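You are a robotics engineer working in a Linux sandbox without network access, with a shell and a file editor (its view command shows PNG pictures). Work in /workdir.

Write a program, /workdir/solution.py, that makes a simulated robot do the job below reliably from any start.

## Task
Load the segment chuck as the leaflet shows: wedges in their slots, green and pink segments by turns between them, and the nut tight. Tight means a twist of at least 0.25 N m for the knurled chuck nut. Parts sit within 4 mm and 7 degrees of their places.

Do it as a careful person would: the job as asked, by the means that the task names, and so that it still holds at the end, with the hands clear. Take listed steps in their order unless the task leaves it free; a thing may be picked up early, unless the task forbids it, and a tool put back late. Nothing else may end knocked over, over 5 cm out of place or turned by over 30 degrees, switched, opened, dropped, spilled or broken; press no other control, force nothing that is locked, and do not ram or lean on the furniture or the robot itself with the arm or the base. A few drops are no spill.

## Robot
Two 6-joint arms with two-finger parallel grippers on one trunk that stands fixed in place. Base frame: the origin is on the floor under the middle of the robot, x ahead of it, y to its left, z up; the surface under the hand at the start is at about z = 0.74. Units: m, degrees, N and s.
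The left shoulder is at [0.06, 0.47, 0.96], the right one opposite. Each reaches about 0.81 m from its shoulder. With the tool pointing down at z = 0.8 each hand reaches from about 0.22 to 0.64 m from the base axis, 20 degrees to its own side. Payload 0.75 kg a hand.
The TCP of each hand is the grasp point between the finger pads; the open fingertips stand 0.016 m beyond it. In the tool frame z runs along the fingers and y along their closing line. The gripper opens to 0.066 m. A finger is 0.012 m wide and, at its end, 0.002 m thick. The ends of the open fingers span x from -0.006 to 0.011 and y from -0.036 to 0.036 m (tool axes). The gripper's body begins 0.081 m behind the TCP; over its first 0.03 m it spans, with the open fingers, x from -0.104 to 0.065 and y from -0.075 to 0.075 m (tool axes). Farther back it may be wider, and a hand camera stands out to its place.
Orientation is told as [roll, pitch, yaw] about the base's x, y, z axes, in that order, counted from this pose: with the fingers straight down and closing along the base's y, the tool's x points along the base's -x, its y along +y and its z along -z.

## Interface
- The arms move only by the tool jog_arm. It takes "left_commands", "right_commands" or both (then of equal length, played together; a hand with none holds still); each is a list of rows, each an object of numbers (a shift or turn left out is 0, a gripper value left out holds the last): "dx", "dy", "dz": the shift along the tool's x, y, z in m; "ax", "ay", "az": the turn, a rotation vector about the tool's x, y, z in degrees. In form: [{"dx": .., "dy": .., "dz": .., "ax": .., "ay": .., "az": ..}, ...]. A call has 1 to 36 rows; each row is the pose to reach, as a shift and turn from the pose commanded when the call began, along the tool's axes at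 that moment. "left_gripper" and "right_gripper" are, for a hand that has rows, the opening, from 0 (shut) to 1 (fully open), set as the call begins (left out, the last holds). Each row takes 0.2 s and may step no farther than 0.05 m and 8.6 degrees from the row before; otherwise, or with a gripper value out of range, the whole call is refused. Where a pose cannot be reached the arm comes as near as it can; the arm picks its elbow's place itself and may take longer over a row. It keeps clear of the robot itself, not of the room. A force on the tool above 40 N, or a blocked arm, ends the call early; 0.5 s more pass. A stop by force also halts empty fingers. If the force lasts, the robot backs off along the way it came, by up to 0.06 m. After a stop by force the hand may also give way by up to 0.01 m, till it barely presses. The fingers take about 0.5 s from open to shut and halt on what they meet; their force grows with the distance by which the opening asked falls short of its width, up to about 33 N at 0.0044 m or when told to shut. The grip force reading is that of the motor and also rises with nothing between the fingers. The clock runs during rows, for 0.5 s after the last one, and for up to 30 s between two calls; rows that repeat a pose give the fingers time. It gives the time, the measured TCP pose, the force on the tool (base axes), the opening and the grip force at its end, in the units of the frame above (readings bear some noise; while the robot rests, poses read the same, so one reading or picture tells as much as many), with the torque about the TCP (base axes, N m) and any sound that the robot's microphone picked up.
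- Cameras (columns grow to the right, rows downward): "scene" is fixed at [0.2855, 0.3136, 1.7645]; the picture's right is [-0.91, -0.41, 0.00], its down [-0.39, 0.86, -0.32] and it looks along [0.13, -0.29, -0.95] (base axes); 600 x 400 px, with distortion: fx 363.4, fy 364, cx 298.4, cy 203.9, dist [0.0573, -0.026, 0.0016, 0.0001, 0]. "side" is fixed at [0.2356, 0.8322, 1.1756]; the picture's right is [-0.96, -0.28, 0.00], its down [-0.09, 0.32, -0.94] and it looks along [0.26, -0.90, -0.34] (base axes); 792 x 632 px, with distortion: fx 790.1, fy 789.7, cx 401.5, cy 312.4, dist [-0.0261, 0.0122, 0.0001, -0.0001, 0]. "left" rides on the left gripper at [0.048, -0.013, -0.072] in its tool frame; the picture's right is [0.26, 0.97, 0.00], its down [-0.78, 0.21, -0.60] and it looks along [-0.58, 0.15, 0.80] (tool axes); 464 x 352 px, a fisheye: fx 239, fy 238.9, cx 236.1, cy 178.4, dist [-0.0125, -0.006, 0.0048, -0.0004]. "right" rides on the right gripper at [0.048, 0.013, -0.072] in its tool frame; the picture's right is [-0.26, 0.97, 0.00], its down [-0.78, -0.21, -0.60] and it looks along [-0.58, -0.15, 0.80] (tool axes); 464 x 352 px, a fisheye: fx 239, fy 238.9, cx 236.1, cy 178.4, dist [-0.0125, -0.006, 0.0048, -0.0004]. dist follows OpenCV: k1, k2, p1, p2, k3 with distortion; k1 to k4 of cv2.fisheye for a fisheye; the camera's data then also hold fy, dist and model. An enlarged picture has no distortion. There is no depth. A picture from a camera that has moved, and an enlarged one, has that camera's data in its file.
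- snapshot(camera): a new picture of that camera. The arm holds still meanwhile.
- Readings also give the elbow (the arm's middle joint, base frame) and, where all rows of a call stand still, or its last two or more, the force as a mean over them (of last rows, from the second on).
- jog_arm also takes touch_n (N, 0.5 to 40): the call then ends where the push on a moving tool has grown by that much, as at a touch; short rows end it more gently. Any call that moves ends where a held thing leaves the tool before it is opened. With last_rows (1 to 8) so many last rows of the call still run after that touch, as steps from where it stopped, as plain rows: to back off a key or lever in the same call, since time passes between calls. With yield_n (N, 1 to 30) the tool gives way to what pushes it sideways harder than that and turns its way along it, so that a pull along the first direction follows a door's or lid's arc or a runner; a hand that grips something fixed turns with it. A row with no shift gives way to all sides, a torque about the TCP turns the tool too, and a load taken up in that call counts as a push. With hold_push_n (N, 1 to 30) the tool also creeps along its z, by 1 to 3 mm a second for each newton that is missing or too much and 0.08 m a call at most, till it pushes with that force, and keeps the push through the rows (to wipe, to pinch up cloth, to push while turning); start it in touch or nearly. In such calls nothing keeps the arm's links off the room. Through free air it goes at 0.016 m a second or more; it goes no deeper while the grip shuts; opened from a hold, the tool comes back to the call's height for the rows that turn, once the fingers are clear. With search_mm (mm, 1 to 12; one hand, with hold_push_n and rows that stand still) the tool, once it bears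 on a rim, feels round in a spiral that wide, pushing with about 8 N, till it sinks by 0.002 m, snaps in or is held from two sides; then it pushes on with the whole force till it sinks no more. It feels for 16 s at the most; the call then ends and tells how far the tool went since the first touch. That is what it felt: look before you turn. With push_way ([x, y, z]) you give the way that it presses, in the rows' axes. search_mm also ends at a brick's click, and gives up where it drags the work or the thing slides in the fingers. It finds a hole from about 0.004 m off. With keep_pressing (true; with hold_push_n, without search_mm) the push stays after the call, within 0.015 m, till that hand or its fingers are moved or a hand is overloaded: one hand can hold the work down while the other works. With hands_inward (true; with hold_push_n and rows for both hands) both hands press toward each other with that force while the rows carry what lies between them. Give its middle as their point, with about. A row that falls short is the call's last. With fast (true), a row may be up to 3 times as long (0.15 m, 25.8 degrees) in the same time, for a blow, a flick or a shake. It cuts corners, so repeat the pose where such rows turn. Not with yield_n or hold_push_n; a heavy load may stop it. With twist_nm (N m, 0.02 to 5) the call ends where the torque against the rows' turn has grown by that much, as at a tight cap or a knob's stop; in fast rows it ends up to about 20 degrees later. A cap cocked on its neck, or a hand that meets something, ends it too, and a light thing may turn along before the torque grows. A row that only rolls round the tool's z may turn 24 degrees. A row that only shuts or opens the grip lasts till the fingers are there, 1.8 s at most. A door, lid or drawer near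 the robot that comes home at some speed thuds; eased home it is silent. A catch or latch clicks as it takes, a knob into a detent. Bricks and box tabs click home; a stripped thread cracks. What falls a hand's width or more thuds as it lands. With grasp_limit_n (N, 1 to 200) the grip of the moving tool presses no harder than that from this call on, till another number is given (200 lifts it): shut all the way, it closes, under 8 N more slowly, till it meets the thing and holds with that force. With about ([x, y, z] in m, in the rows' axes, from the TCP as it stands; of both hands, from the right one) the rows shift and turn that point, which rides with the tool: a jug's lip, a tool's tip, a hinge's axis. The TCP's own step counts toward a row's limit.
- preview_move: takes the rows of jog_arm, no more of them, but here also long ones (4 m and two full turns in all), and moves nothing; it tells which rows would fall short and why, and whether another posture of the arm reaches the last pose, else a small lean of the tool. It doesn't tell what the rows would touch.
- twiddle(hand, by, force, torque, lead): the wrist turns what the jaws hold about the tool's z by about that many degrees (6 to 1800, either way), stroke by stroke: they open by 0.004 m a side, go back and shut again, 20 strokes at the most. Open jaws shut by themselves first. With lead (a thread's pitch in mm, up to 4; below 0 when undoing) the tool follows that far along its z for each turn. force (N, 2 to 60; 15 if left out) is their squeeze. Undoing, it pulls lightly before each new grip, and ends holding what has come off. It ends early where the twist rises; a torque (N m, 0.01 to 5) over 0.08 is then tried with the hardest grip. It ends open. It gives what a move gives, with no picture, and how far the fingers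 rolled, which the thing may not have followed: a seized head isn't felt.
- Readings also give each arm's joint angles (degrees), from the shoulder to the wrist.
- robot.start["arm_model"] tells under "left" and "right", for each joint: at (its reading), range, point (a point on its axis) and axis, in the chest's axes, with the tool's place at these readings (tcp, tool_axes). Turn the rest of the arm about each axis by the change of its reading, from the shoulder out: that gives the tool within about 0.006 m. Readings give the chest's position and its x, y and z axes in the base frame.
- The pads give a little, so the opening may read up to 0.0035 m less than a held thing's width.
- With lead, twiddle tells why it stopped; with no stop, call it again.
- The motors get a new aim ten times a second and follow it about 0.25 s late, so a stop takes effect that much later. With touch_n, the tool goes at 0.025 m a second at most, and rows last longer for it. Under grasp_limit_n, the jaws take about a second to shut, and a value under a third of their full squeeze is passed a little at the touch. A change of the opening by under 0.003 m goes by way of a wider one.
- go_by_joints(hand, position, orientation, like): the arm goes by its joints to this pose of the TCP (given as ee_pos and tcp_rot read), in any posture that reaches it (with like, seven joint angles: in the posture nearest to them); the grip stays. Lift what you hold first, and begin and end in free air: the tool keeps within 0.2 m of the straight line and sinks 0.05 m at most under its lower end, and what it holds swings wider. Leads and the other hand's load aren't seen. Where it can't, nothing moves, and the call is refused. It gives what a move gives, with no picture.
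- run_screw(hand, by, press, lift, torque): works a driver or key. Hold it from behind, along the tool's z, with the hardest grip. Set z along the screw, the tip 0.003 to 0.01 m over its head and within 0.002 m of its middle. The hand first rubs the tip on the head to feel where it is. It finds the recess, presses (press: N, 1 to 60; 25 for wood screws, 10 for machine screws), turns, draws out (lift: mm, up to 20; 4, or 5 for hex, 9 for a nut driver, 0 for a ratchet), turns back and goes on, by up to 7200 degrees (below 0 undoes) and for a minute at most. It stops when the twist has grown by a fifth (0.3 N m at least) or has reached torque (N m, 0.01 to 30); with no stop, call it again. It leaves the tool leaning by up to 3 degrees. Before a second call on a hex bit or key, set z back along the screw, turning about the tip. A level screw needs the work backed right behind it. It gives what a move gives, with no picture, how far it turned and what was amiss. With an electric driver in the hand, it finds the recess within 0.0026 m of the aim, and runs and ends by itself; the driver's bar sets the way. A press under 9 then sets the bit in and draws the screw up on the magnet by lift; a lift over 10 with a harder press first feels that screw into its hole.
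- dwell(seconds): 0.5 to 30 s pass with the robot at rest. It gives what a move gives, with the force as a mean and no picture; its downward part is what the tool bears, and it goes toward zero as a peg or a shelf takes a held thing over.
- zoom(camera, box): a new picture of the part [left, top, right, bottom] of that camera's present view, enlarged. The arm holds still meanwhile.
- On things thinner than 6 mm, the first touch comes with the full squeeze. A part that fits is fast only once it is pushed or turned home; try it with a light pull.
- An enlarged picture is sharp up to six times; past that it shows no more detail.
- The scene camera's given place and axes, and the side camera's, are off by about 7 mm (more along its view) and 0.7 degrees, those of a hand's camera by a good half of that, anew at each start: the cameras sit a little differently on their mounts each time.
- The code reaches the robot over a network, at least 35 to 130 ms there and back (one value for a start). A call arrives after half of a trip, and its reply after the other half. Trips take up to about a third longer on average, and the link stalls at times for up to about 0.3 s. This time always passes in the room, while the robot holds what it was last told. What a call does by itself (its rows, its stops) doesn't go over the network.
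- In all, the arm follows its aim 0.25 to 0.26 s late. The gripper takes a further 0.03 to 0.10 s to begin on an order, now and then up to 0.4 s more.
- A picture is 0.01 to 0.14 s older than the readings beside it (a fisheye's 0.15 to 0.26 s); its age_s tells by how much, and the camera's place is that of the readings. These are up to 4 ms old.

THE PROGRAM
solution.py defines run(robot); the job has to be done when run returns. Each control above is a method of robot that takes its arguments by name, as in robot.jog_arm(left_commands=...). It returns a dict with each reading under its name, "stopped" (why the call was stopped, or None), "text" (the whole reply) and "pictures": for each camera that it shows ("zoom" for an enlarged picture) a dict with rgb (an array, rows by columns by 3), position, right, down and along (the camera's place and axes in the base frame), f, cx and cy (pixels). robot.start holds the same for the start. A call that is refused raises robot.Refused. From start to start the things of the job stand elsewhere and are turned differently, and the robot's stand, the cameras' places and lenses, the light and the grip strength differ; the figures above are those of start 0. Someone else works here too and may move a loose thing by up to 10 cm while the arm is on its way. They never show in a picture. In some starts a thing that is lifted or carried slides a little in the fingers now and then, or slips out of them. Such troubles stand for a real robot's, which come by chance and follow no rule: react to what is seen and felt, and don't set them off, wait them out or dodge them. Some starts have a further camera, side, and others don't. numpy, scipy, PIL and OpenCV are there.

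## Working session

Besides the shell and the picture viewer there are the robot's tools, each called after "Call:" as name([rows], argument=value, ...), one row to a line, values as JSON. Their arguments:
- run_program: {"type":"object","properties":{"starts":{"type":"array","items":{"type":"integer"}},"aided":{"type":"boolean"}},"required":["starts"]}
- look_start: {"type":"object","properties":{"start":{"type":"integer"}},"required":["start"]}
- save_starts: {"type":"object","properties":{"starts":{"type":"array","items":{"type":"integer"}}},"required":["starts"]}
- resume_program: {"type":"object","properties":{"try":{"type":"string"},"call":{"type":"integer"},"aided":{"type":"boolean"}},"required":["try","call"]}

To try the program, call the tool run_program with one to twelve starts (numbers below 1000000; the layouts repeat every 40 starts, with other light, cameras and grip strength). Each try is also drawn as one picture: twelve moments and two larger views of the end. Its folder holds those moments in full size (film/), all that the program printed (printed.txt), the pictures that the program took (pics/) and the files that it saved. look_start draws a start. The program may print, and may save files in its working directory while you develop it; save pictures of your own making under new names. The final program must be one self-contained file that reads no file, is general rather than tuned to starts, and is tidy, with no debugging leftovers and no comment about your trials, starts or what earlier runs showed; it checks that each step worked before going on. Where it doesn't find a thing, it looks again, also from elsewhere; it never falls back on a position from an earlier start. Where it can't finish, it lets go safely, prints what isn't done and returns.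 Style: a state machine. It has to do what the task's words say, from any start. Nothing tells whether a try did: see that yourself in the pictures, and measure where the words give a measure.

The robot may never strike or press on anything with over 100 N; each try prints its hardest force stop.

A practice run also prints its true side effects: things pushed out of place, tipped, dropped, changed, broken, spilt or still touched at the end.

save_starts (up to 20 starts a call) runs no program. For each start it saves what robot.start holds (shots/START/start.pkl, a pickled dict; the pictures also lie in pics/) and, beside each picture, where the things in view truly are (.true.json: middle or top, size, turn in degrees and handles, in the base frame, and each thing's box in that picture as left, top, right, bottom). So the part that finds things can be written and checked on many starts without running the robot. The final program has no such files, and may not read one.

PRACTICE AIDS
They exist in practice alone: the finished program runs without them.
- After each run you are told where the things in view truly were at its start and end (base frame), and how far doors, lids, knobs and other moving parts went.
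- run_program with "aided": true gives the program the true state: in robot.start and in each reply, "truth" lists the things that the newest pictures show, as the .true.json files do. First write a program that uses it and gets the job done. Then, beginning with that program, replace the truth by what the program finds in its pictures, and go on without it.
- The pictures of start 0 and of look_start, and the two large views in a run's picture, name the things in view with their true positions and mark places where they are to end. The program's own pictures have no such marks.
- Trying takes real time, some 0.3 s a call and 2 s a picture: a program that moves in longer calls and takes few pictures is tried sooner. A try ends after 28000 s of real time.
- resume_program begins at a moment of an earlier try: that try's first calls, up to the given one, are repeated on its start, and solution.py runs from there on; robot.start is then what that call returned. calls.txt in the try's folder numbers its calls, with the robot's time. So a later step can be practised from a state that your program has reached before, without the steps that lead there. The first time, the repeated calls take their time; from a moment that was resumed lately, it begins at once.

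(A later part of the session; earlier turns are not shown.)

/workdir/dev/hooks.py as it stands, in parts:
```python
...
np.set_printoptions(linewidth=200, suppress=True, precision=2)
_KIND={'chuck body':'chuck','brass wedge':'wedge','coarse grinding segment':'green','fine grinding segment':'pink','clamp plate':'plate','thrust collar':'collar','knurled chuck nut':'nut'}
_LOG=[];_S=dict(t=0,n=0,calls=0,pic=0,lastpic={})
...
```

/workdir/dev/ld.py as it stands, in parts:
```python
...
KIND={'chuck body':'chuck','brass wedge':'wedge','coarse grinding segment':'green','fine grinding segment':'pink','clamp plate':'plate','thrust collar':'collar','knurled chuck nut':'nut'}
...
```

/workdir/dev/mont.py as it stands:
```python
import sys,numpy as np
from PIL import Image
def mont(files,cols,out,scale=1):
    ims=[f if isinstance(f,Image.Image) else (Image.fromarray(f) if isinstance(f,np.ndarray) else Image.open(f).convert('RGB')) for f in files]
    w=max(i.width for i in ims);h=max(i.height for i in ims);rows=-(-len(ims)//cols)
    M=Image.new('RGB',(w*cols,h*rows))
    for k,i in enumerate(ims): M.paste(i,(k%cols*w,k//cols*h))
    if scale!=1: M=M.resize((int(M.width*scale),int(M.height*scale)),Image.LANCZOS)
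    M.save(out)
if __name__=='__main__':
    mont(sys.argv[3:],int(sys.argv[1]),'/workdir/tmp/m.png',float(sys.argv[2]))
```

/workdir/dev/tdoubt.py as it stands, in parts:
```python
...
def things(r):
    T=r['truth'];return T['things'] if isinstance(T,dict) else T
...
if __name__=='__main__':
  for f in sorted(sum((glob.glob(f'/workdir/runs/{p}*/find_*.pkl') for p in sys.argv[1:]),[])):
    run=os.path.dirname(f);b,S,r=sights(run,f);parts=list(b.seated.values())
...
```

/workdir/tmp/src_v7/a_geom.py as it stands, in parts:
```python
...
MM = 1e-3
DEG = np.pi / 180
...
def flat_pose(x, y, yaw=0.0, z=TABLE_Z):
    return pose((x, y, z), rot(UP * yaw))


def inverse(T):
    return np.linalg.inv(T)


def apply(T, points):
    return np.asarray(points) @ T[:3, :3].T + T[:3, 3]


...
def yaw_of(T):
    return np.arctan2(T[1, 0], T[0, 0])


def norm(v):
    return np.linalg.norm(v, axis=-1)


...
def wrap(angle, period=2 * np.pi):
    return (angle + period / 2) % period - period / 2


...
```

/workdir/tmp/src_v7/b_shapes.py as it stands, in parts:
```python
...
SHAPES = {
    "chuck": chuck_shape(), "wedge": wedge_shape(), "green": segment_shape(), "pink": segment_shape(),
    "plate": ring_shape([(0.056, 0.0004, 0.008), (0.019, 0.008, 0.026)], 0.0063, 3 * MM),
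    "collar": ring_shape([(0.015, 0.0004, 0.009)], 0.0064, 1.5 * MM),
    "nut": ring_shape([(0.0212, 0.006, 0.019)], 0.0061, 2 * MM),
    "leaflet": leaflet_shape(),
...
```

```bash
cd /workdir; cat > dev/tr.py <<'E'
from tdoubt import *
run='/workdir/runs/'+sys.argv[1]
for n in sys.argv[2:]:
    d,r=pickle.load(open(f'{run}/looks/{int(n):03d}.pkl','rb'));T=things(r);c=[t for t in T if t['name']=='chuck body'][0];C=flat_pose(*c['centre'][:2],c['yaw']*DEG)
    ch=[b for b in d['bodies'] if b[0]=='chuck'][0][1];L=d['cam']@inverse(d['mount'])@d['load'][1];m=apply(inverse(ch)@L,SHAPES[d['load'][0]].middle)
    t=max((t for t in T if KIND[t['name']]==d['load'][0] and norm(np.subtract(t['centre'],c['centre'])[:2])<.11),key=lambda t:t['centre'][2]);p=apply(inverse(C),t['centre'])
    print(n,f'est r{norm(m[:2])/MM:.1f} a{np.arctan2(m[1],m[0])/DEG%60:.1f} z{m[2]/MM:.1f} tilt {np.arccos(L[2,2])/DEG:.1f} yaw {wrap(yaw_of(inverse(ch)@L),np.pi/3)/DEG:.1f} | true r{norm(p[:2])/MM:.1f} a{np.arctan2(p[1],p[0])/DEG%60:.1f} z{p[2]/MM:.1f} tilt {t["tilt"]} yaw {wrap((t["yaw"]-c["yaw"])*DEG,np.pi/3)/DEG:.0f} foot {t["foot_top_z"]}')
E
cd dev; python3 tr.py 026_start267 53 54 55 58 61 65 68; cd ..; python3 dev/mont.py 2 1.1 runs/026_start267/looks/053.jpg runs/026_start267/looks/055.jpg; grep -n "== take t=309" -A12 runs/026_start267/out.txt | sed -E 's/ dq .* F / F /' | cut -c1-200
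```

```text
53 est r60.8 a56.5 z80.2 tilt 0.2 yaw -0.2 | true r65.2 a57.5 z79.0 tilt 4 yaw 0 foot [0.802, 0.836]
54 est r61.7 a0.6 z64.2 tilt 0.2 yaw 0.5 | true r63.0 a1.0 z64.0 tilt 5 yaw 0 foot [0.787, 0.821]
55 est r62.8 a59.9 z46.6 tilt 0.3 yaw -0.1 | true r64.1 a59.2 z47.0 tilt 4 yaw 0 foot [0.77, 0.804]
58 est r62.8 a59.5 z47.0 tilt 0.3 yaw -0.1 | true r64.1 a59.2 z47.0 tilt 4 yaw 0 foot [0.771, 0.804]
61 est r64.0 a0.6 z47.4 tilt 0.0 yaw -0.2 | true r64.6 a59.9 z47.0 tilt 4 yaw 0 foot [0.77, 0.804]
65 est r63.3 a59.1 z46.8 tilt 0.3 yaw -0.1 | true r64.1 a59.2 z47.0 tilt 4 yaw 0 foot [0.77, 0.804]
68 est r63.0 a58.7 z46.4 tilt 0.3 yaw -0.1 | true r63.5 a58.4 z47.0 tilt 4 yaw -1 foot [0.77, 0.804]
213:== take t=309.0 c209 ('right', 'wedge', array([ 0.62, -0.21]), ('slot', 1), 'lean', 24, 'w', np.float64(0.022), 'cost', np.float64(4.9))
214-    mv c210 6r to [346.8  67.6 137.4] err [-0.9  0.2  1.7] F [0.6, -0.7, -1.5] g 30.8
215-    mv c211 16r to [ 608.5 -200.3  137.4] err [-2.2  3.9  2.9] F [-6.1, -2.5, -0.6] g 39.3
216-  look 51 c212 r  cam [-0.5  1.  -2.7  0.3  0.   0.1] ch0.83/158 we0.93/43 we0.97/58 0.2s
217-    mv c213 7r to [ 611.4 -203.7   58.6] err [1.2 1.3 1.6] F [0.7, 0.6, 1.7] g 39.3
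218-  look 52 c214 r  cam [-0.8  0.2 -0.8  0.1  0.4  0.1] we0.96/87 0.1s
219-    mv c215 6r to [ 609.3 -205.4   32.5] err [-0.1 -1.2  0.2] F [0.7, 0.6, 1.3] g 39.3
220-    mv c217 6r to [ 605.6 -207.2   44.1] err [ -3.9  -2.2 -10. ] F [2.1, -0.4, -5.0] g 22.1 foot 11.6
221-== seat t=321.8 c217 
222-    mv c218 19r to [399.9  29.3  97.6] err [ 2.4 -2.6  0.8] F [-2.7, -5.5, -1.3] g 21.2 foot 65.2
223-  look 53 c219 r load 0.90 [ 2.9  0.2  0.  -0.1  0.   0.4] cam [-0.3 -1.1  1.5 -0.   0.3 -0.1] ch0.82/225 we0.87/78 pl0.93/198 pi0.86/149 0.3s
224-    mv c220 5r to [396.   31.5  81.6] err [0.7 1.3 2.1] F [1.3, 0.7, -0.7] g 21.2 foot 49.2
225-  look 54 c221 r load 0.85 [-0.   0.5 -0.2  0.8 -0.  -0.4] cam [-0.1  0.1  0.   0.1 -0.1  0. ] ch0.81/242 we0.89/75 pl0.94/150 pi0.86/132 0.3s
```

View /workdir/tmp/m.png

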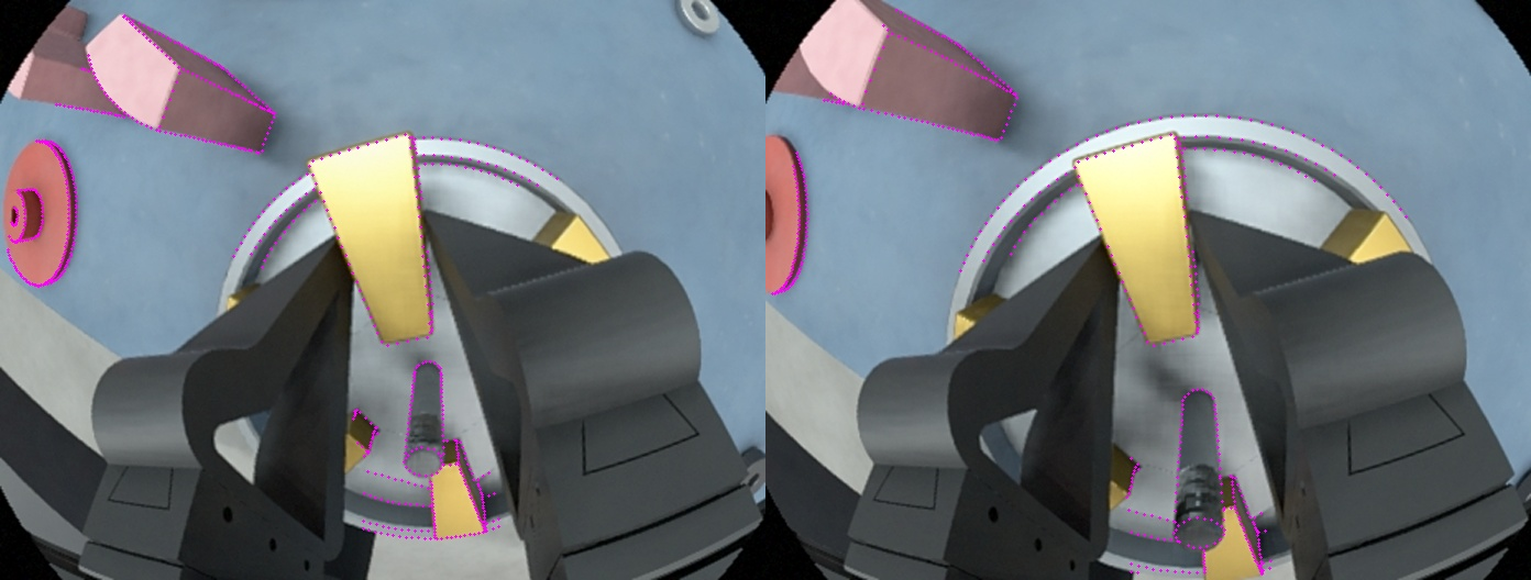

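```bash
cd /workdir && ls && wc -l src/* && cat dev/build.py && cat src/a_geom.py src/b_shapes.py
```

```text
dev
pics
runs
shots
solution.py
src
start0
survey.py
survey2.py
tmp
    86 src/a_geom.py
   236 src/b_shapes.py
   212 src/c_view.py
    55 src/d_kin.py
   267 src/e_arm.py
   173 src/f_bench.py
   101 src/g_look.py
   365 src/h_plan.py
   273 src/i_find.py
   433 src/k_job.py
  2201 total
import sys,glob
src=''.join(open(f).read() for f in sorted(glob.glob('/workdir/src/[a-y]_*.py')))
if 'final' not in sys.argv:
    for n in sys.argv[1:]: src+='\n'+open(f'/workdir/dev/{n}.py').read()
    src+=open('/workdir/dev/hooks.py').read()
open('/workdir/solution.py','w').write(src);compile(src,'s','exec');print(len(src.split('\n')),'lines')
import itertools
from collections import Counter, namedtuple
from functools import cached_property, lru_cache

import cv2
import numpy as np
from scipy.optimize import linear_sum_assignment
from scipy.spatial.transform import Rotation

MM = 1e-3
DEG = np.pi / 180
X, Y, UP = np.eye(3)
TABLE_Z = 0.74


# ---------------------------------------------------------------- poses

def rot(vector):
    return cv2.Rodrigues(np.asarray(vector, float))[0]


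def rot_vector(R):
    return Rotation.from_matrix(R).as_rotvec()


def pose(p=(0, 0, 0), R=None):
    T = np.eye(4)
    T[:3, 3] = p
    if R is not None:
        T[:3, :3] = R
    return T


def flat_pose(x, y, yaw=0.0, z=TABLE_Z):
    return pose((x, y, z), rot(UP * yaw))


def inverse(T):
    return np.linalg.inv(T)


def apply(T, points):
    return np.asarray(points) @ T[:3, :3].T + T[:3, 3]


def shifted(T, shift):
    T = T.copy()
    T[..., :3, 3] += shift
    return T


def nudged(T, step):
    """T after a shift and a turn (six numbers) along its own axes."""
    return T @ pose(step[:3], rot(step[3:]))


def difference(A, B):
    """The step along A's axes that leads from A to B."""
    D = inverse(A) @ B
    return np.r_[D[:3, 3], rot_vector(D[:3, :3])]


def blend(A, B, share):
    return nudged(A, difference(A, B) * share)


def yaw_of(T):
    return np.arctan2(T[1, 0], T[0, 0])


def norm(v):
    return np.linalg.norm(v, axis=-1)


def unit(v):
    return v / np.maximum(norm(v), 1e-12)[..., None]


def wrap(angle, period=2 * np.pi):
    return (angle + period / 2) % period - period / 2


def heading(angle):
    return np.stack([np.cos(angle), np.sin(angle), 0 * angle], -1)


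# ---------------------------------------------------------------- shapes

class Shape:
    """A thing's visible edges and the convex solids that it is made of, in its own frame."""

    def __init__(self, spacing):
        self.spacing = spacing
        self.edges = np.zeros((0, 14))   # point, direction, two face normals, chamfer, rounded
        self.cylinders = []              # radius, bottom, top
        self.solids = []                 # face normals, face offsets, corners
        self.basin = None                # inner radius, height of a rim round a hollow

    def add_edge(self, a, b, face_a, face_b, chamfer=0.0, rounded=False):
        count = max(1, round(norm(b - a) / self.spacing))
        points = a + np.outer((np.arange(count) + 0.5) / count, b - a)
        rest = np.r_[unit(b - a), face_a, face_b, chamfer, rounded]
        self.edges = np.r_[self.edges, np.c_[points, np.tile(rest, (count, 1))]]

    def add_circle(self, radius, z, flat, side, chamfer=0.0):
        """flat is +1 for a top edge, 0 for a foot; side is +1 for an outer wall, -1 for a bore."""
        count = max(20, round(2 * np.pi * radius / self.spacing))
        angles = np.arange(count) * 2 * np.pi / count
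        out = heading(angles)
        face = np.tile(UP * flat, (count, 1)) if flat else out * side
        self.edges = np.r_[self.edges, np.c_[out * radius + UP * z, heading(angles + np.pi / 2), face,
                                             out * side, np.full(count, chamfer), np.zeros(count)]]

    def add_solid(self, low, high):
        """The solid between two level polygons that run anticlockwise; gives its side normals."""
        sides = unit(np.cross(np.roll(low, -1, 0) - low, high - low))
        normals = np.r_[sides, [UP, -UP]]
        offsets = np.r_[(sides * low).sum(1), high[0, 2], -low[0, 2]]
        self.solids.append((normals, offsets, np.r_[low, high]))
        return sides

    def add_prism(self, outline, bottom, top, chamfer=0.0, sides=None, floor=False):
        low, high = (np.c_[outline, np.full(len(outline), z)] for z in (bottom, top))
        normals = self.add_solid(low, high)
        for i in range(len(low)) if sides is None else sides:
            j = (i + 1) % len(low)
            self.add_edge(high[i], high[j], UP, normals[i], chamfer)
            self.add_edge(low[i], low[j], normals[i] if floor else -UP, normals[i], 0 if floor else chamfer)
            if not floor:
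                rounded = normals[i - 1] @ normals[i] > 0.9
                self.add_edge(low[i], high[i], normals[i - 1], normals[i], 0 if rounded else chamfer, rounded)

    def add_cylinder(self, radius, bottom, top, chamfer, solid=True):
        self.add_circle(radius, top, 1, 1, chamfer)
        self.add_circle(radius, bottom, 0, 1)
        self.cylinders.append((radius, bottom, top - chamfer))
        if solid:
            ring = heading(np.arange(20) * np.pi / 10) * radius
            self.add_solid(ring + UP * bottom, ring + UP * top)

    @cached_property
    def rim(self):
        ring = heading(np.arange(36) * 10 * DEG) * CHUCK_RADIUS
        return [np.r_[ring, ring + UP * RIM_TOP]] if self.basin else []

    @cached_property
    def corners(self):
        return np.concatenate([solid[2] for solid in self.solids] + self.rim)

    @cached_property
    def middle(self):
        return (self.corners.min(0) + self.corners.max(0)) / 2

    @cached_property
    def radius(self):
        return norm(self.corners - self.middle).max()

    def facing_edges(self, eye):
        """Points, directions and, on the outline, outward normals of the edges that face the eye."""
        E = self.edges
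        points, along, a, b, chamfer = E[:, :3], E[:, 3:6], E[:, 6:9], E[:, 9:12], E[:, 12:13]
        sight = unit(eye - points)
        sees_a, sees_b = (a * sight).sum(1) > 0, (b * sight).sum(1) > 0
        outline = sees_a ^ sees_b
        across = np.cross(along, sight)
        thinned = norm(across) > 0.5 * (0.618 * np.arange(len(E)) % 1)   # an edge seen end-on counts for little
        keep = np.where(E[:, 13] > 0, outline, sees_a | sees_b) & thinned
        out = unit(across)
        out *= np.sign((out * (a + b)).sum(1))[:, None]
        share = np.where(outline, (out * (a - b)).sum(1) > 0, 0.5)[:, None]
        points = points - chamfer * (share * b + (1 - share) * a)
        found = [np.c_[points, along, out * (outline | ((a * b).sum(1) > 0.999))[:, None]][keep]]
        for radius, bottom, top in self.cylinders:
            if norm(eye[:2]) > radius:
                for sign in (-1, 1):
                    side = heading(np.arctan2(eye[1], eye[0]) + sign * np.arccos(radius / norm(eye[:2])))
                    zs = np.arange(bottom + self.spacing / 2, top, self.spacing)
                    found.append(np.c_[side * radius + np.outer(zs, UP), np.tile(np.r_[UP, side], (len(zs), 1))])
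        found = np.concatenate(found)
        return found[:, :3], found[:, 3:6], found[:, 6:]

    def hides(self, points, eye, margin):
        """Which points the shape, grown by the margin, hides from the eye."""
        sight = unit(eye - points)
        reach = norm(eye - points)
        start = points + sight * 1.5 * MM
        hidden = np.zeros(len(points), bool)
        for normals, offsets, _ in self.solids:
            slope = sight @ normals.T
            t = (offsets + margin - start @ normals.T) / np.where(abs(slope) < 1e-9, 1e-9, slope)
            hidden |= np.where(slope < 0, t, 0).max(1) < np.minimum(np.where(slope >= 0, t, 9).min(1), reach)
        if self.basin:
            inner, top = self.basin
            rise = np.maximum(sight[:, 2], 1e-6)
            at_top = norm((start + sight * ((top - start[:, 2]) / rise)[:, None])[:, :2])
            inside = norm(points[:, :2]) < inner + MM
            beyond = norm(points[:, :2]) > CHUCK_RADIUS + MM
            hidden |= (points[:, 2] < top - 3 * MM) & np.where(inside, at_top > inner + MM,
                                                               beyond & (at_top < CHUCK_RADIUS))
        return hidden

    def distance(self, points):
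        """A lower bound of each point's distance from the shape; below zero inside it."""
        gaps = [(points @ normals.T - offsets).max(1) for normals, offsets, _ in self.solids]
        if self.basin:
            inner, top = self.basin
            radius = norm(points[:, :2])
            gaps.append(np.max([inner - radius, radius - CHUCK_RADIUS, points[:, 2] - top], 0))
            gaps.append(np.maximum(radius - CHUCK_RADIUS, points[:, 2] - FLOOR))
        return np.min(gaps, 0)


FINGERTIP = 0.016
CHUCK_RADIUS = 0.100
FLOOR, STAR_TOP, RIM_TOP, STUD_TOP = 0.0163, 0.0283, 0.038, 0.094
HEIGHT = {"chuck": STUD_TOP, "wedge": 0.030, "green": 0.085, "pink": 0.085,
          "plate": 0.026, "collar": 0.009, "nut": 0.019}


def chuck_shape():
    shape = Shape(3.5 * MM)
    shape.add_cylinder(CHUCK_RADIUS, MM, RIM_TOP, 2 * MM, solid=False)
    shape.add_circle(0.092, RIM_TOP, 1, -1, 1.6 * MM)
    shape.add_circle(0.092, FLOOR, 0, -1)
    shape.basin = (0.092, RIM_TOP)
    hub = []
    for k in range(6):
        this, following = (rot(UP * n * np.pi / 3)[:2, :2] for n in (k, k + 1))
        land = [this @ (0.0377, 0.0077), this @ (0.0668, 0.0115),
                following @ (0.0668, -0.0115), following @ (0.0377, -0.0077)]
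        shape.add_prism(land, FLOOR, STAR_TOP, sides=range(3), floor=True)
        hub += [this @ (0.0377, -0.0077), land[0]]
    shape.add_prism(hub, FLOOR, STAR_TOP, sides=range(0, 12, 2), floor=True)
    shape.add_cylinder(0.0059, STAR_TOP, STUD_TOP, MM)
    return shape


def wedge_shape():
    shape = Shape(2.5 * MM)
    shape.add_prism([(-0.0255, -0.0065), (0.0255, -0.0133), (0.0255, 0.0133), (-0.0255, 0.0065)],
                    0, HEIGHT["wedge"], 0.4 * MM)
    return shape


def segment_shape():
    shape = Shape(3 * MM)
    angles = np.linspace(-1, 1, 9) * np.arcsin(0.032 / 0.088)
    arc = heading(angles)[:, :2] * 0.088 + (0.0131 - 0.088, 0)
    shape.add_prism([(-0.0131, -0.0237), *arc, (-0.0131, 0.0237)], 0, HEIGHT["green"], 0.5 * MM)
    return shape


def ring_shape(steps, bore, spacing):
    shape = Shape(spacing)
    for radius, bottom, top in steps:
        shape.add_cylinder(radius, bottom, top, 0.8 * MM)
    shape.add_circle(bore, steps[-1][2], 1, -1, 0.8 * MM)
    return shape


def leaflet_shape():
    """A leaning board and its foot, from the middle of their front edge."""
    shape = Shape(1.0)
    plan = np.array([(0, -0.21, 0), (1, -0.21, 0), (1, 0.21, 0), (0, 0.21, 0)])
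    board, foot = plan * (0.006, 1, 1), plan * (0.23, 1, 1)
    shape.add_solid(board, board + (0.149, 0, 0.257))
    shape.add_solid(foot, foot + UP * 0.012)
    return shape


def finger_outline(side, rise):
    """A finger's section so far behind its tip; side is the sign of its y, and y = 0 is the pad."""
    near, far = 0.0079 + 0.211 * rise, -0.0022 - 0.33 * rise
    low, high = sorted((side * (0.0003 + 0.09 * rise), side * (0.0019 + 0.407 * rise)))
    return np.array([(x, y, FINGERTIP - rise) for x, y in ((far, low), (near, low), (near, high), (far, high))])


def finger_shape(side):
    shape = Shape(1.5 * MM)
    tip, middle = finger_outline(side, 0.0), finger_outline(side, 0.04)
    normals = shape.add_solid(finger_outline(side, 0.055), tip)
    for i in range(4):
        shape.add_edge(tip[i], tip[(i + 1) % 4], UP, normals[i], rounded=True)
        shape.add_edge(tip[i], middle[i], normals[i - 1], normals[i], rounded=True)
    root = finger_outline(side, 0.06) + np.outer((-1, 1, 1, -1), (0.007, 0, 0)) + UP * 0.014
    shape.add_solid(root - UP * 0.05, root)
    return shape


SHAPES = {
    "chuck": chuck_shape(), "wedge": wedge_shape(), "green": segment_shape(), "pink": segment_shape(),
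    "plate": ring_shape([(0.056, 0.0004, 0.008), (0.019, 0.008, 0.026)], 0.0063, 3 * MM),
    "collar": ring_shape([(0.015, 0.0004, 0.009)], 0.0064, 1.5 * MM),
    "nut": ring_shape([(0.0212, 0.006, 0.019)], 0.0061, 2 * MM),
    "leaflet": leaflet_shape(),
}
FINGERS = {side: finger_shape(side) for side in (-1, 1)}


class Body:
    """A shape at a pose."""

    def __init__(self, kind, T, shape=None):
        self.kind = kind
        self.T = T
        self.shape = shape or SHAPES[kind]

    @property
    def middle(self):
        return apply(self.T, self.shape.middle)

    def at(self, T):
        return Body(self.kind, T, self.shape)

    def distance(self, points):
        return self.shape.distance(apply(inverse(self.T), points))


def finger_bodies(tool, gap):
    return [Body("finger", tool @ pose((0, side * gap / 2, 0)), FINGERS[side]) for side in (-1, 1)]
```

```bash
cd /workdir && cat src/k_job.py
```

```text
# ---------------------------------------------------------------- the job

DRAG_PULL, DRAG_LIFT = 9.0, 7.0
STROKE, ROLL = 165 * DEG, 24 * DEG      # the wrist's way to either side, and its turn in a row
PITCH = 1.75 * MM
NUT_GRIP, NUT_OPENING = 0.014, 0.057    # the TCP's height over the nut's foot, and the gap that clears it
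SNUG, TIGHT, ENOUGH, AMPLE = 0.15, 0.25, 0.33, 0.42   # twists on the nut, N m
MOST_TRIES = 18
STANCES = [((-32, 32), 0.11), ((-65, 10), 0.05), ((65, -10), 0.05)]   # two turns of the hand, and how far back it stands
SWEEP = [np.array([x, y, TABLE_Z]) for y in (0.45, 0.15, -0.15, -0.45) for x in (0.36, 0.60)]
RETRY_OFFSETS = np.array([(0, 0, 0), (0, 0, 0), (0.5, 0.8, 0), (0.5, -0.8, 0), (-0.8, 0, 0)]) * MM


def facing(arm, point):
    """The tool's axes with the fingers down and the camera looking toward a point."""
    way = point - arm.chain.shoulder
    return rot(UP * np.arctan2(way[1], way[0])) * (-1, 1, -1)


def at_height(T, height):
    return shifted(T, UP * (TABLE_Z + height - T[2, 3]))


class Job:
    """The state machine: each state does one step, checks it and gives the next state."""

    def __init__(self, robot):
        self.robot = robot
        self.arms = [Arm(robot, side) for side in ("left", "right")]
        self.bench = Bench()
        self.lost = True          # whether the chuck is still to be found
        self.unsure = False       # whether the seated parts want a closer look
        self.viewpoints = []
        self.calibrated = False
        self.inspected = False
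        self.pick = None
        self.spot = None
        self.drags = 0
        self.progress = 0         # the most parts that have been in place
        self.tries = 0            # picks and troubles since then
        self.strokes = 0
        self.idle_twists = []
        self.snug = False
        self.twist = 0.0          # the most that the nut has been tightened with, once it was down
        self.finished = False

    def run(self, state):
        while state and self.tries < MOST_TRIES + 6:
            try:
                state = state()
            except (Trouble, self.robot.Refused, ValueError, cv2.error) as trouble:
                print(f"Trouble: {trouble}.")
                self.tries += 1
                state = self.recover
        self.report()

    def report(self):
        placed = Counter(part.kind for part in self.bench.seated.values())
        undone = [f"{count} {kind} not in place" for kind, count in (Counter(ORDER) - placed).items()]
        if not self.finished or self.twist < TIGHT:
            undone.append("nut not tight")
        if self.unsure:
            undone.append("not every seat is confirmed")
        print("Not done: " + ", ".join(undone) if undone else f"Done: the nut is tight at {self.twist:.2f} N m.")

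    # -- steps that the states share

    def park(self, arm):
        if not arm.parked:
            spot = arm.chain.shoulder + (0.17, np.sign(arm.chain.shoulder[1]) * 0.17, 0.03)
            arm.move(*route(arm, self.bench, pose(spot, facing(arm, spot))), stride=FAST)
            arm.parked = True

    def travel(self, arm, goal, gap=None):
        """Goes to over the goal; the fingers are set only once they are clear of everything."""
        for other in self.arms:
            if other is not arm:
                self.park(other)
        way = route(arm, self.bench, goal)
        if gap is not None and len(way) > 1:
            arm.move(way.pop(0), stride=FAST)
        arm.move(*way, stride=FAST, gap=gap)

    def expect(self, arm, body):
        if not look(arm, self.bench, body):
            raise Trouble(f"the {body.kind} does not show as it should")

    def overlook(self, arm, point, turn, back, height):
        """Brings the open hand to where its camera looks down at a point."""
        R = rot(UP * turn) @ facing(arm, point)
        goal = at_height(pose(point + R[:, 0] * back, R), height)
        while arm.solve(goal)[1] < 0.04:
            goal = shifted(goal, facing(arm, goal[:3, 3])[:, 0] * 0.01)
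        self.travel(arm, goal, OPEN)

    def let_go(self, arm, gap, rise):
        arm.grip(gap)
        arm.load = None
        arm.move(shifted(arm.tool, UP * rise))

    # -- states

    def survey(self):
        """Takes stock with the scene camera, and notes where a hand's camera should look for what it misses."""
        bench = self.bench
        for arm in self.arms:
            self.park(arm)
        view = top_view(self.robot)
        sight = Sight(view, view.told)
        bench.edge, bench.leaflet, bench.loose = sight.near_edge(), sight.find_leaflet(), []
        sight.cover(bench.leaflet, 10)
        self.lost = not sight.find_chuck(bench)
        self.unsure |= not self.lost and min(sight.seats(bench).values(), default=1) < FOUND
        hints = find_parts([sight], bench) + ([bench.chuck.middle] if self.unsure else [])
        self.viewpoints = [(point, *stance) for stance in STANCES for point in hints[:3]]
        self.viewpoints += [(point, *STANCES[0]) for point in [body.middle for body in bench.bodies()[:1]] + SWEEP]
        return self.search

    def search(self):
        """Looks from two sides with a hand's camera at the next viewpoint, as long as anything is amiss."""
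        bench = self.bench
        if not self.lost and not self.calibrated:
            return self.calibrate
        if not self.viewpoints or not (self.lost or self.unsure or bench.missing()) or self.tries > MOST_TRIES:
            return self.plan
        point, turns, back = self.viewpoints.pop(0)
        arm = min(self.arms, key=lambda arm: norm(point - arm.chain.shoulder))
        shots, steady = [], True
        for turn in turns:
            self.overlook(arm, point, turn * DEG, back, 0.17)
            view = arm.picture()
            steady &= look(arm, bench, view=view)
            shots.append((view, arm.camera))
        sights = [Sight(*shot) for shot in shots]
        if self.lost:
            sights[0].cover(bench.leaflet, 10)
            self.lost = not sights[0].find_chuck(bench)
            return self.search
        self.viewpoints[:0] = [(hint, *STANCES[1]) for hint in find_parts(sights, bench)[:1]
                               if turns is STANCES[0][0] and norm(hint - point) < 0.25]
        if self.unsure and steady and not bench.missing() and norm(point - bench.chuck.middle) < 0.01:
            self.unsure = False
            if ("plate", 0) not in bench.seated:
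                review_seats(shots, bench)
        return self.search

    def calibrate(self):
        """Lets each hand look at the chuck, which shows how far its readings are off."""
        for arm in self.arms:
            for turn, height in ((25 * DEG, 0.19), (-25 * DEG, 0.15)):
                self.overlook(arm, self.bench.chuck.middle, turn, 0.11, height)
                self.expect(arm, self.bench.chuck)
        self.calibrated = True
        return self.search

    def plan(self):
        bench = self.bench
        kind = bench.next_kind()
        self.tries = 0 if len(bench.seated) > self.progress else self.tries + 1
        self.progress = max(self.progress, len(bench.seated))
        if self.finished or self.tries > MOST_TRIES:
            return self.rest
        if self.lost:
            raise Trouble("the chuck is not found")
        if kind is None:
            return self.reach_nut
        bench.lane = []
        self.pick = cheapest(stray_pick(bench, self.arms, part) for part in bench.loose if not bench.stands_free(part))
        if not self.pick and kind == "plate" and not self.inspected:
            self.inspected = True
            return self.survey
        if not self.pick and not bench.seated and self.drags < 3:
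            self.pick = self.plan_lane()
        self.pick = (self.pick or plan_pick(bench, self.arms, kind)
                     or cheapest(push_pick(bench, self.arms, part) for part in bench.loose if part.kind == kind)
                     or clearing_pick(bench, self.arms, kind))
        if not self.pick:
            raise Trouble(f"no {kind} is found within reach")
        return self.take

    def plan_lane(self):
        """The pick that slides the empty chuck within both arms' reach, or clears its way, if there is need."""
        bench = self.bench
        self.spot, pick, in_way = plan_drag(bench, self.arms)
        if in_way:
            way = self.spot - bench.chuck.T[:3, 3]
            bench.lane = [bench.chuck.at(shifted(bench.chuck.T, way * k / 4)) for k in range(1, 5)]
            pick = relay_pick(bench, self.arms, in_way[0])
        if not pick:
            bench.lane = []
        return pick

    def take(self):
        bench, (_, arm, part, hold, width, _) = self.bench, self.pick
        top = TABLE_Z + RIM_TOP if part is bench.chuck else apply(part.T, part.shape.corners)[:, 2].max()
        over = UP * (top + 0.012 - apply(part.T @ hold, hand_points(width))[:, 2].min())
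        self.travel(arm, shifted(part.T @ hold, over + UP * 0.02), opening(width))
        self.expect(arm, part)
        for _ in range(3):
            arm.move(shifted(part.T @ hold, over), stride=FAST)
            self.expect(arm, part)
            if arm.miss(arm.within_reach(shifted(part.T @ hold, over)), PAD) < 4 * MM:
                break
        goal = part.T @ hold
        arm.settle(arm.within_reach(shifted(goal, over)), min(2.5 * MM, (opening(width) - width) / 3), PAD)
        if arm.sink(goal) < 0.007:
            arm.settle(goal, 1.3 * MM, PAD)
        if arm.miss(goal, PAD) > 3.5 * MM:
            bench.mishaps.append(goal)
            raise Trouble(f"the fingers did not get round the {part.kind}")
        if width == 0:
            return self.push
        arm.grip(0)
        if not max(width - 0.017, 0.003) < arm.gap < width + 0.008:
            raise Trouble(f"the fingers did not close on the {part.kind}")
        if part is bench.chuck:
            return self.drag
        bench.loose.remove(part)
        arm.carry(part.at(part.T @ hold @ inverse(squared(part.kind, hold))), apply(hold, PAD))
        arm.move(shifted(arm.tool, UP * 0.022))
        if arm.gap < 0.006:
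            raise Trouble(f"the {part.kind} slipped out of the fingers")
        return self.seat if self.pick.place else self.set_down

    def push(self):
        arm, part = self.pick.arm, self.pick.part
        way = unit((part.middle - apply(arm.tool, PAD)) * (1, 1, 0))
        self.bench.mishaps.append(arm.tool)
        arm.follow(arm.path([shifted(arm.tool, way * PUSH)], SLOW))
        arm.move(shifted(arm.tool, UP * 0.03 - way * 0.01))
        return self.survey

    def drag(self):
        """Pulls the chuck along its lane, easing its weight; the motors lead by what the pull bends the arm."""
        arm, bench = self.pick.arm, self.bench
        self.drags += 1
        start = arm.tool
        way = self.spot - bench.chuck.T[:3, 3]
        lead = arm.chain.jacobian(arm.q)[:3].T @ ((unit(way) * DRAG_PULL + UP * DRAG_LIFT) @ start[:3, :3]) / STIFFNESS
        for _ in range(int(norm(way) / 0.02) + 4):
            done = (arm.tool - start)[:3, 3] @ unit(way)
            if done > norm(way) - 0.006 or abs(lead[0]) > 6.5 * DEG:
                break
            try:
                arm.follow(arm.path([shifted(start, unit(way) * min(done + 0.022, norm(way)))], SLOW), lead=lead)
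            except Trouble:
                break
            lead = arm.command - arm.q - arm.sag - arm.play * arm.way
        bench.chuck.T = shifted(bench.chuck.T, (arm.tool - start)[:3, 3] * (1, 1, 0))
        arm.relax()
        self.let_go(arm, 0.026, 0.03)
        return self.survey

    def seat(self):
        bench, arm, name = self.bench, self.pick.arm, self.pick.place
        place = PLACES[name]

        def aim(height, aside=0.0):
            return at_height(goal @ pose(offset + X * aside), height) @ inverse(arm.load.T)

        def best_pose():
            cost, poses = seating_costs(bench, arm, name, inverse(arm.load.T)[None], np.array([self.pick.width]))
            return poses[0] if np.isfinite(cost[0]) else None

        def foot():
            return (arm.tool @ arm.load.T)[2, 3] - TABLE_Z

        for attempt, offset in enumerate(RETRY_OFFSETS):
            goal = best_pose()
            if goal is None:
                break
            if attempt == 0:
                self.travel(arm, aim(place.hover + 0.012, place.aside))
            else:
                arm.move(shifted(arm.tool, UP * (place.hover + 0.004 - foot())))
            for _ in range(4):
                self.expect(arm, bench.chuck)
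                if arm.miss(arm.within_reach(aim(place.hover, place.aside)), arm.load.T[:3, 3]) < 3 * MM:
                    break
                arm.move(aim(place.hover, place.aside))
            if name[0] not in ROUND:
                goal = bench.place_pose(name)
            arm.move(*[aim(place.gate + 0.0035, place.aside)] * (place.aside != 0), aim(place.gate))
            self.expect(arm, bench.chuck)
            for _ in range(3):
                if arm.miss(aim(min(foot(), place.gate + MM)), arm.load.T[:3, 3]) > 0.7 * MM:
                    lower = min(foot() - 0.7 * MM, place.gate)
                    arm.move(aim(lower if lower > place.ledges[0] + MM else place.gate))
            if name[0] == "nut":
                arm.sink(aim(STUD_TOP - 0.007))
                return self.start_nut
            if all(arm.sink(aim(ledge - 0.0055), 0.003) < 0.0035 for ledge in place.ledges) and self.press_home(arm, goal):
                part = bench.seated[name] = arm.load.at(goal)
                self.let_go(arm, arm.gap + 0.009, 0.035)
                if not (look(arm, bench, part) and bench.place_of(part)):
                    del bench.seated[name]
                    raise Trouble(f"the {part.kind} does not show in its place")
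                return self.plan
        arm.move(shifted(arm.tool, UP * (place.hover + 0.004 - foot())))
        self.unsure = True
        return self.set_down

    def press_home(self, arm, goal):
        """Lowers the held part straight down until it stands; tells whether it has got to the goal's height."""
        for _ in range(3):
            left = (arm.tool @ arm.load.T - goal)[2, 3]
            arm.follow(arm.path([shifted(arm.tool, -UP * (max(left, 0) + 0.004))], SLOW))
            left = (arm.tool @ arm.load.T - goal)[2, 3]
            if arm.bears or -1.5 * MM < left < MM:
                break
            arm.hang_free()
        return left < 0.0045

    def set_down(self):
        bench, arm = self.bench, self.pick.arm
        goal = Staging(bench, self.arms, arm.load.at(arm.tool @ arm.load.T)).best(arm, inverse(arm.load.T), arm.gap)[1]
        goal = self.pick.part.T if goal is None else goal
        self.travel(arm, shifted(goal, UP * 0.03) @ inverse(arm.load.T))
        look(arm, bench)
        arm.move(shifted(goal, UP * 0.012) @ inverse(arm.load.T))
        look(arm, bench)
        arm.settle(shifted(goal, UP * 0.010) @ inverse(arm.load.T), 2 * MM)
        if arm.sink(shifted(goal, -UP * 0.004) @ inverse(arm.load.T)) < 0.002:
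            arm.sink(shifted(arm.tool, -UP * 0.006))
        part = arm.load.at(goal)
        bench.loose.append(part)
        self.let_go(arm, arm.gap + 0.016, 0.04)
        self.expect(arm, part)
        return self.survey if self.unsure else self.plan

    def start_nut(self):
        """Turns the nut on to its thread, and tries it with a light pull."""
        arm, bench = self.pick.arm, self.bench
        before = arm.q[5]
        if arm.roll(STROKE - before, ROLL / 2, 2 * SNUG):
            arm.roll(before - arm.q[5], ROLL / 2)
        low = arm.tool
        arm.follow(arm.path([shifted(low, UP * 0.008)], SLOW))
        if (arm.tool - low)[2, 3] > 0.0045 and arm.force[2] > -10:
            arm.move(shifted(arm.tool, UP * 0.012))
            raise Trouble("the nut did not take the thread")
        arm.relax()
        bench.seated["nut", 0] = arm.load.at(at_height(bench.chuck.T, (low @ arm.load.T)[2, 3] - TABLE_Z - MM))
        arm.load = None
        return self.grip_nut

    def reach_nut(self):
        nut = self.bench.seated["nut", 0]
        poses = [pose(nut.T[:3, 3] + UP * 0.05, facing(arm, nut.middle)) for arm in self.arms]
        arm, goal = min(zip(self.arms, poses), key=lambda pair: pair[0].strain(pair[1]))
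        self.pick = Pick(0, arm, nut, None, None, ("nut", 0))
        self.travel(arm, goal, NUT_OPENING)
        arm.move(goal)
        self.expect(arm, nut)
        return self.grip_nut

    def grip_nut(self):
        arm, nut = self.pick.arm, self.bench.seated["nut", 0]
        arm.grip(NUT_OPENING)
        arm.roll(-STROKE - arm.q[5], ROLL)
        self.expect(arm, nut)
        goal = pose(nut.T[:3, 3] + UP * NUT_GRIP, rot(np.cross(arm.tool[:3, 2], -UP)) @ arm.tool[:3, :3])
        arm.settle(goal, 1.5 * MM, tries=3)
        if arm.miss(goal) > 3.5 * MM:
            raise Trouble("the fingers did not get round the nut")
        arm.grip(0)
        if not 0.035 < arm.gap < 0.046:
            raise Trouble("the fingers did not close on the nut")
        return self.tighten if self.snug else self.turn_nut

    def turn_nut(self):
        """One stroke of the wrist, which ends early where the nut comes down on the collar."""
        arm, nut = self.pick.arm, self.bench.seated["nut", 0]
        before = arm.q[5]
        self.snug = arm.roll(STROKE - before, ROLL, SNUG)
        nut.T = shifted(nut.T, -UP * PITCH * (arm.q[5] - before) / (2 * np.pi))
        self.strokes += 1
        if self.strokes > 16:
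            return self.finish
        if not self.snug:
            self.idle_twists.append(arm.twist)
        return self.grip_nut

    def tighten(self):
        """Turns in small steps until the twist is ample or the fingers slip."""
        arm = self.pick.arm
        idle = np.clip(np.median(self.idle_twists or [0.12]), 0.05, 0.2)
        twists, peaks = [0.0], [0.0]
        while peaks[-1] < AMPLE and len(peaks) < 40 and (len(peaks) < 8 or peaks[-1] > peaks[-6] + 0.02):
            arm.roll(4 * DEG, 3 * DEG)
            twists.append(arm.twist - idle)
            peaks.append(max(peaks[-1], np.mean(twists[-2:])))
        arm.relax()
        self.twist = max(self.twist, peaks[-1])
        self.snug = peaks[-1] > SNUG
        self.strokes += 1
        return self.finish if self.twist > ENOUGH or self.strokes > 16 else self.grip_nut

    def finish(self):
        arm, nut = self.pick.arm, self.bench.seated["nut", 0]
        self.let_go(arm, NUT_OPENING, 0.04)
        self.expect(arm, nut)
        if nut.T[2, 3] > TABLE_Z + COLLAR_TOP + 0.004:
            self.twist = 0.0
        self.finished = True
        return self.survey

    def rest(self):
        for arm in self.arms:
            self.park(arm)
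        return None

    def recover(self):
        """Puts down what a hand still holds, frees the hands and takes stock anew."""
        bench = self.bench
        for arm in self.arms:
            arm.read(self.robot.dwell(seconds=0.5))
            self.unsure |= bool(bench.seated) and norm((arm.tool[:3, 3] - bench.chuck.middle)[:2]) < 0.2
            if arm.load and arm.gap > 0.006:
                bench.mishaps.append(arm.tool)
                part = arm.load.at(arm.tool @ arm.load.T)
                if not bench.place_of(part) and self.tries < MOST_TRIES + 3:
                    arm.move(shifted(arm.tool, UP * 0.03))
                    return self.set_down
                bench.add(part)
            if not arm.parked:
                self.let_go(arm, max(arm.gap + 0.009 * arm.shut, 0.02), 0.03)
        return self.survey


def run(robot):
    job = Job(robot)
    job.run(job.survey)
```

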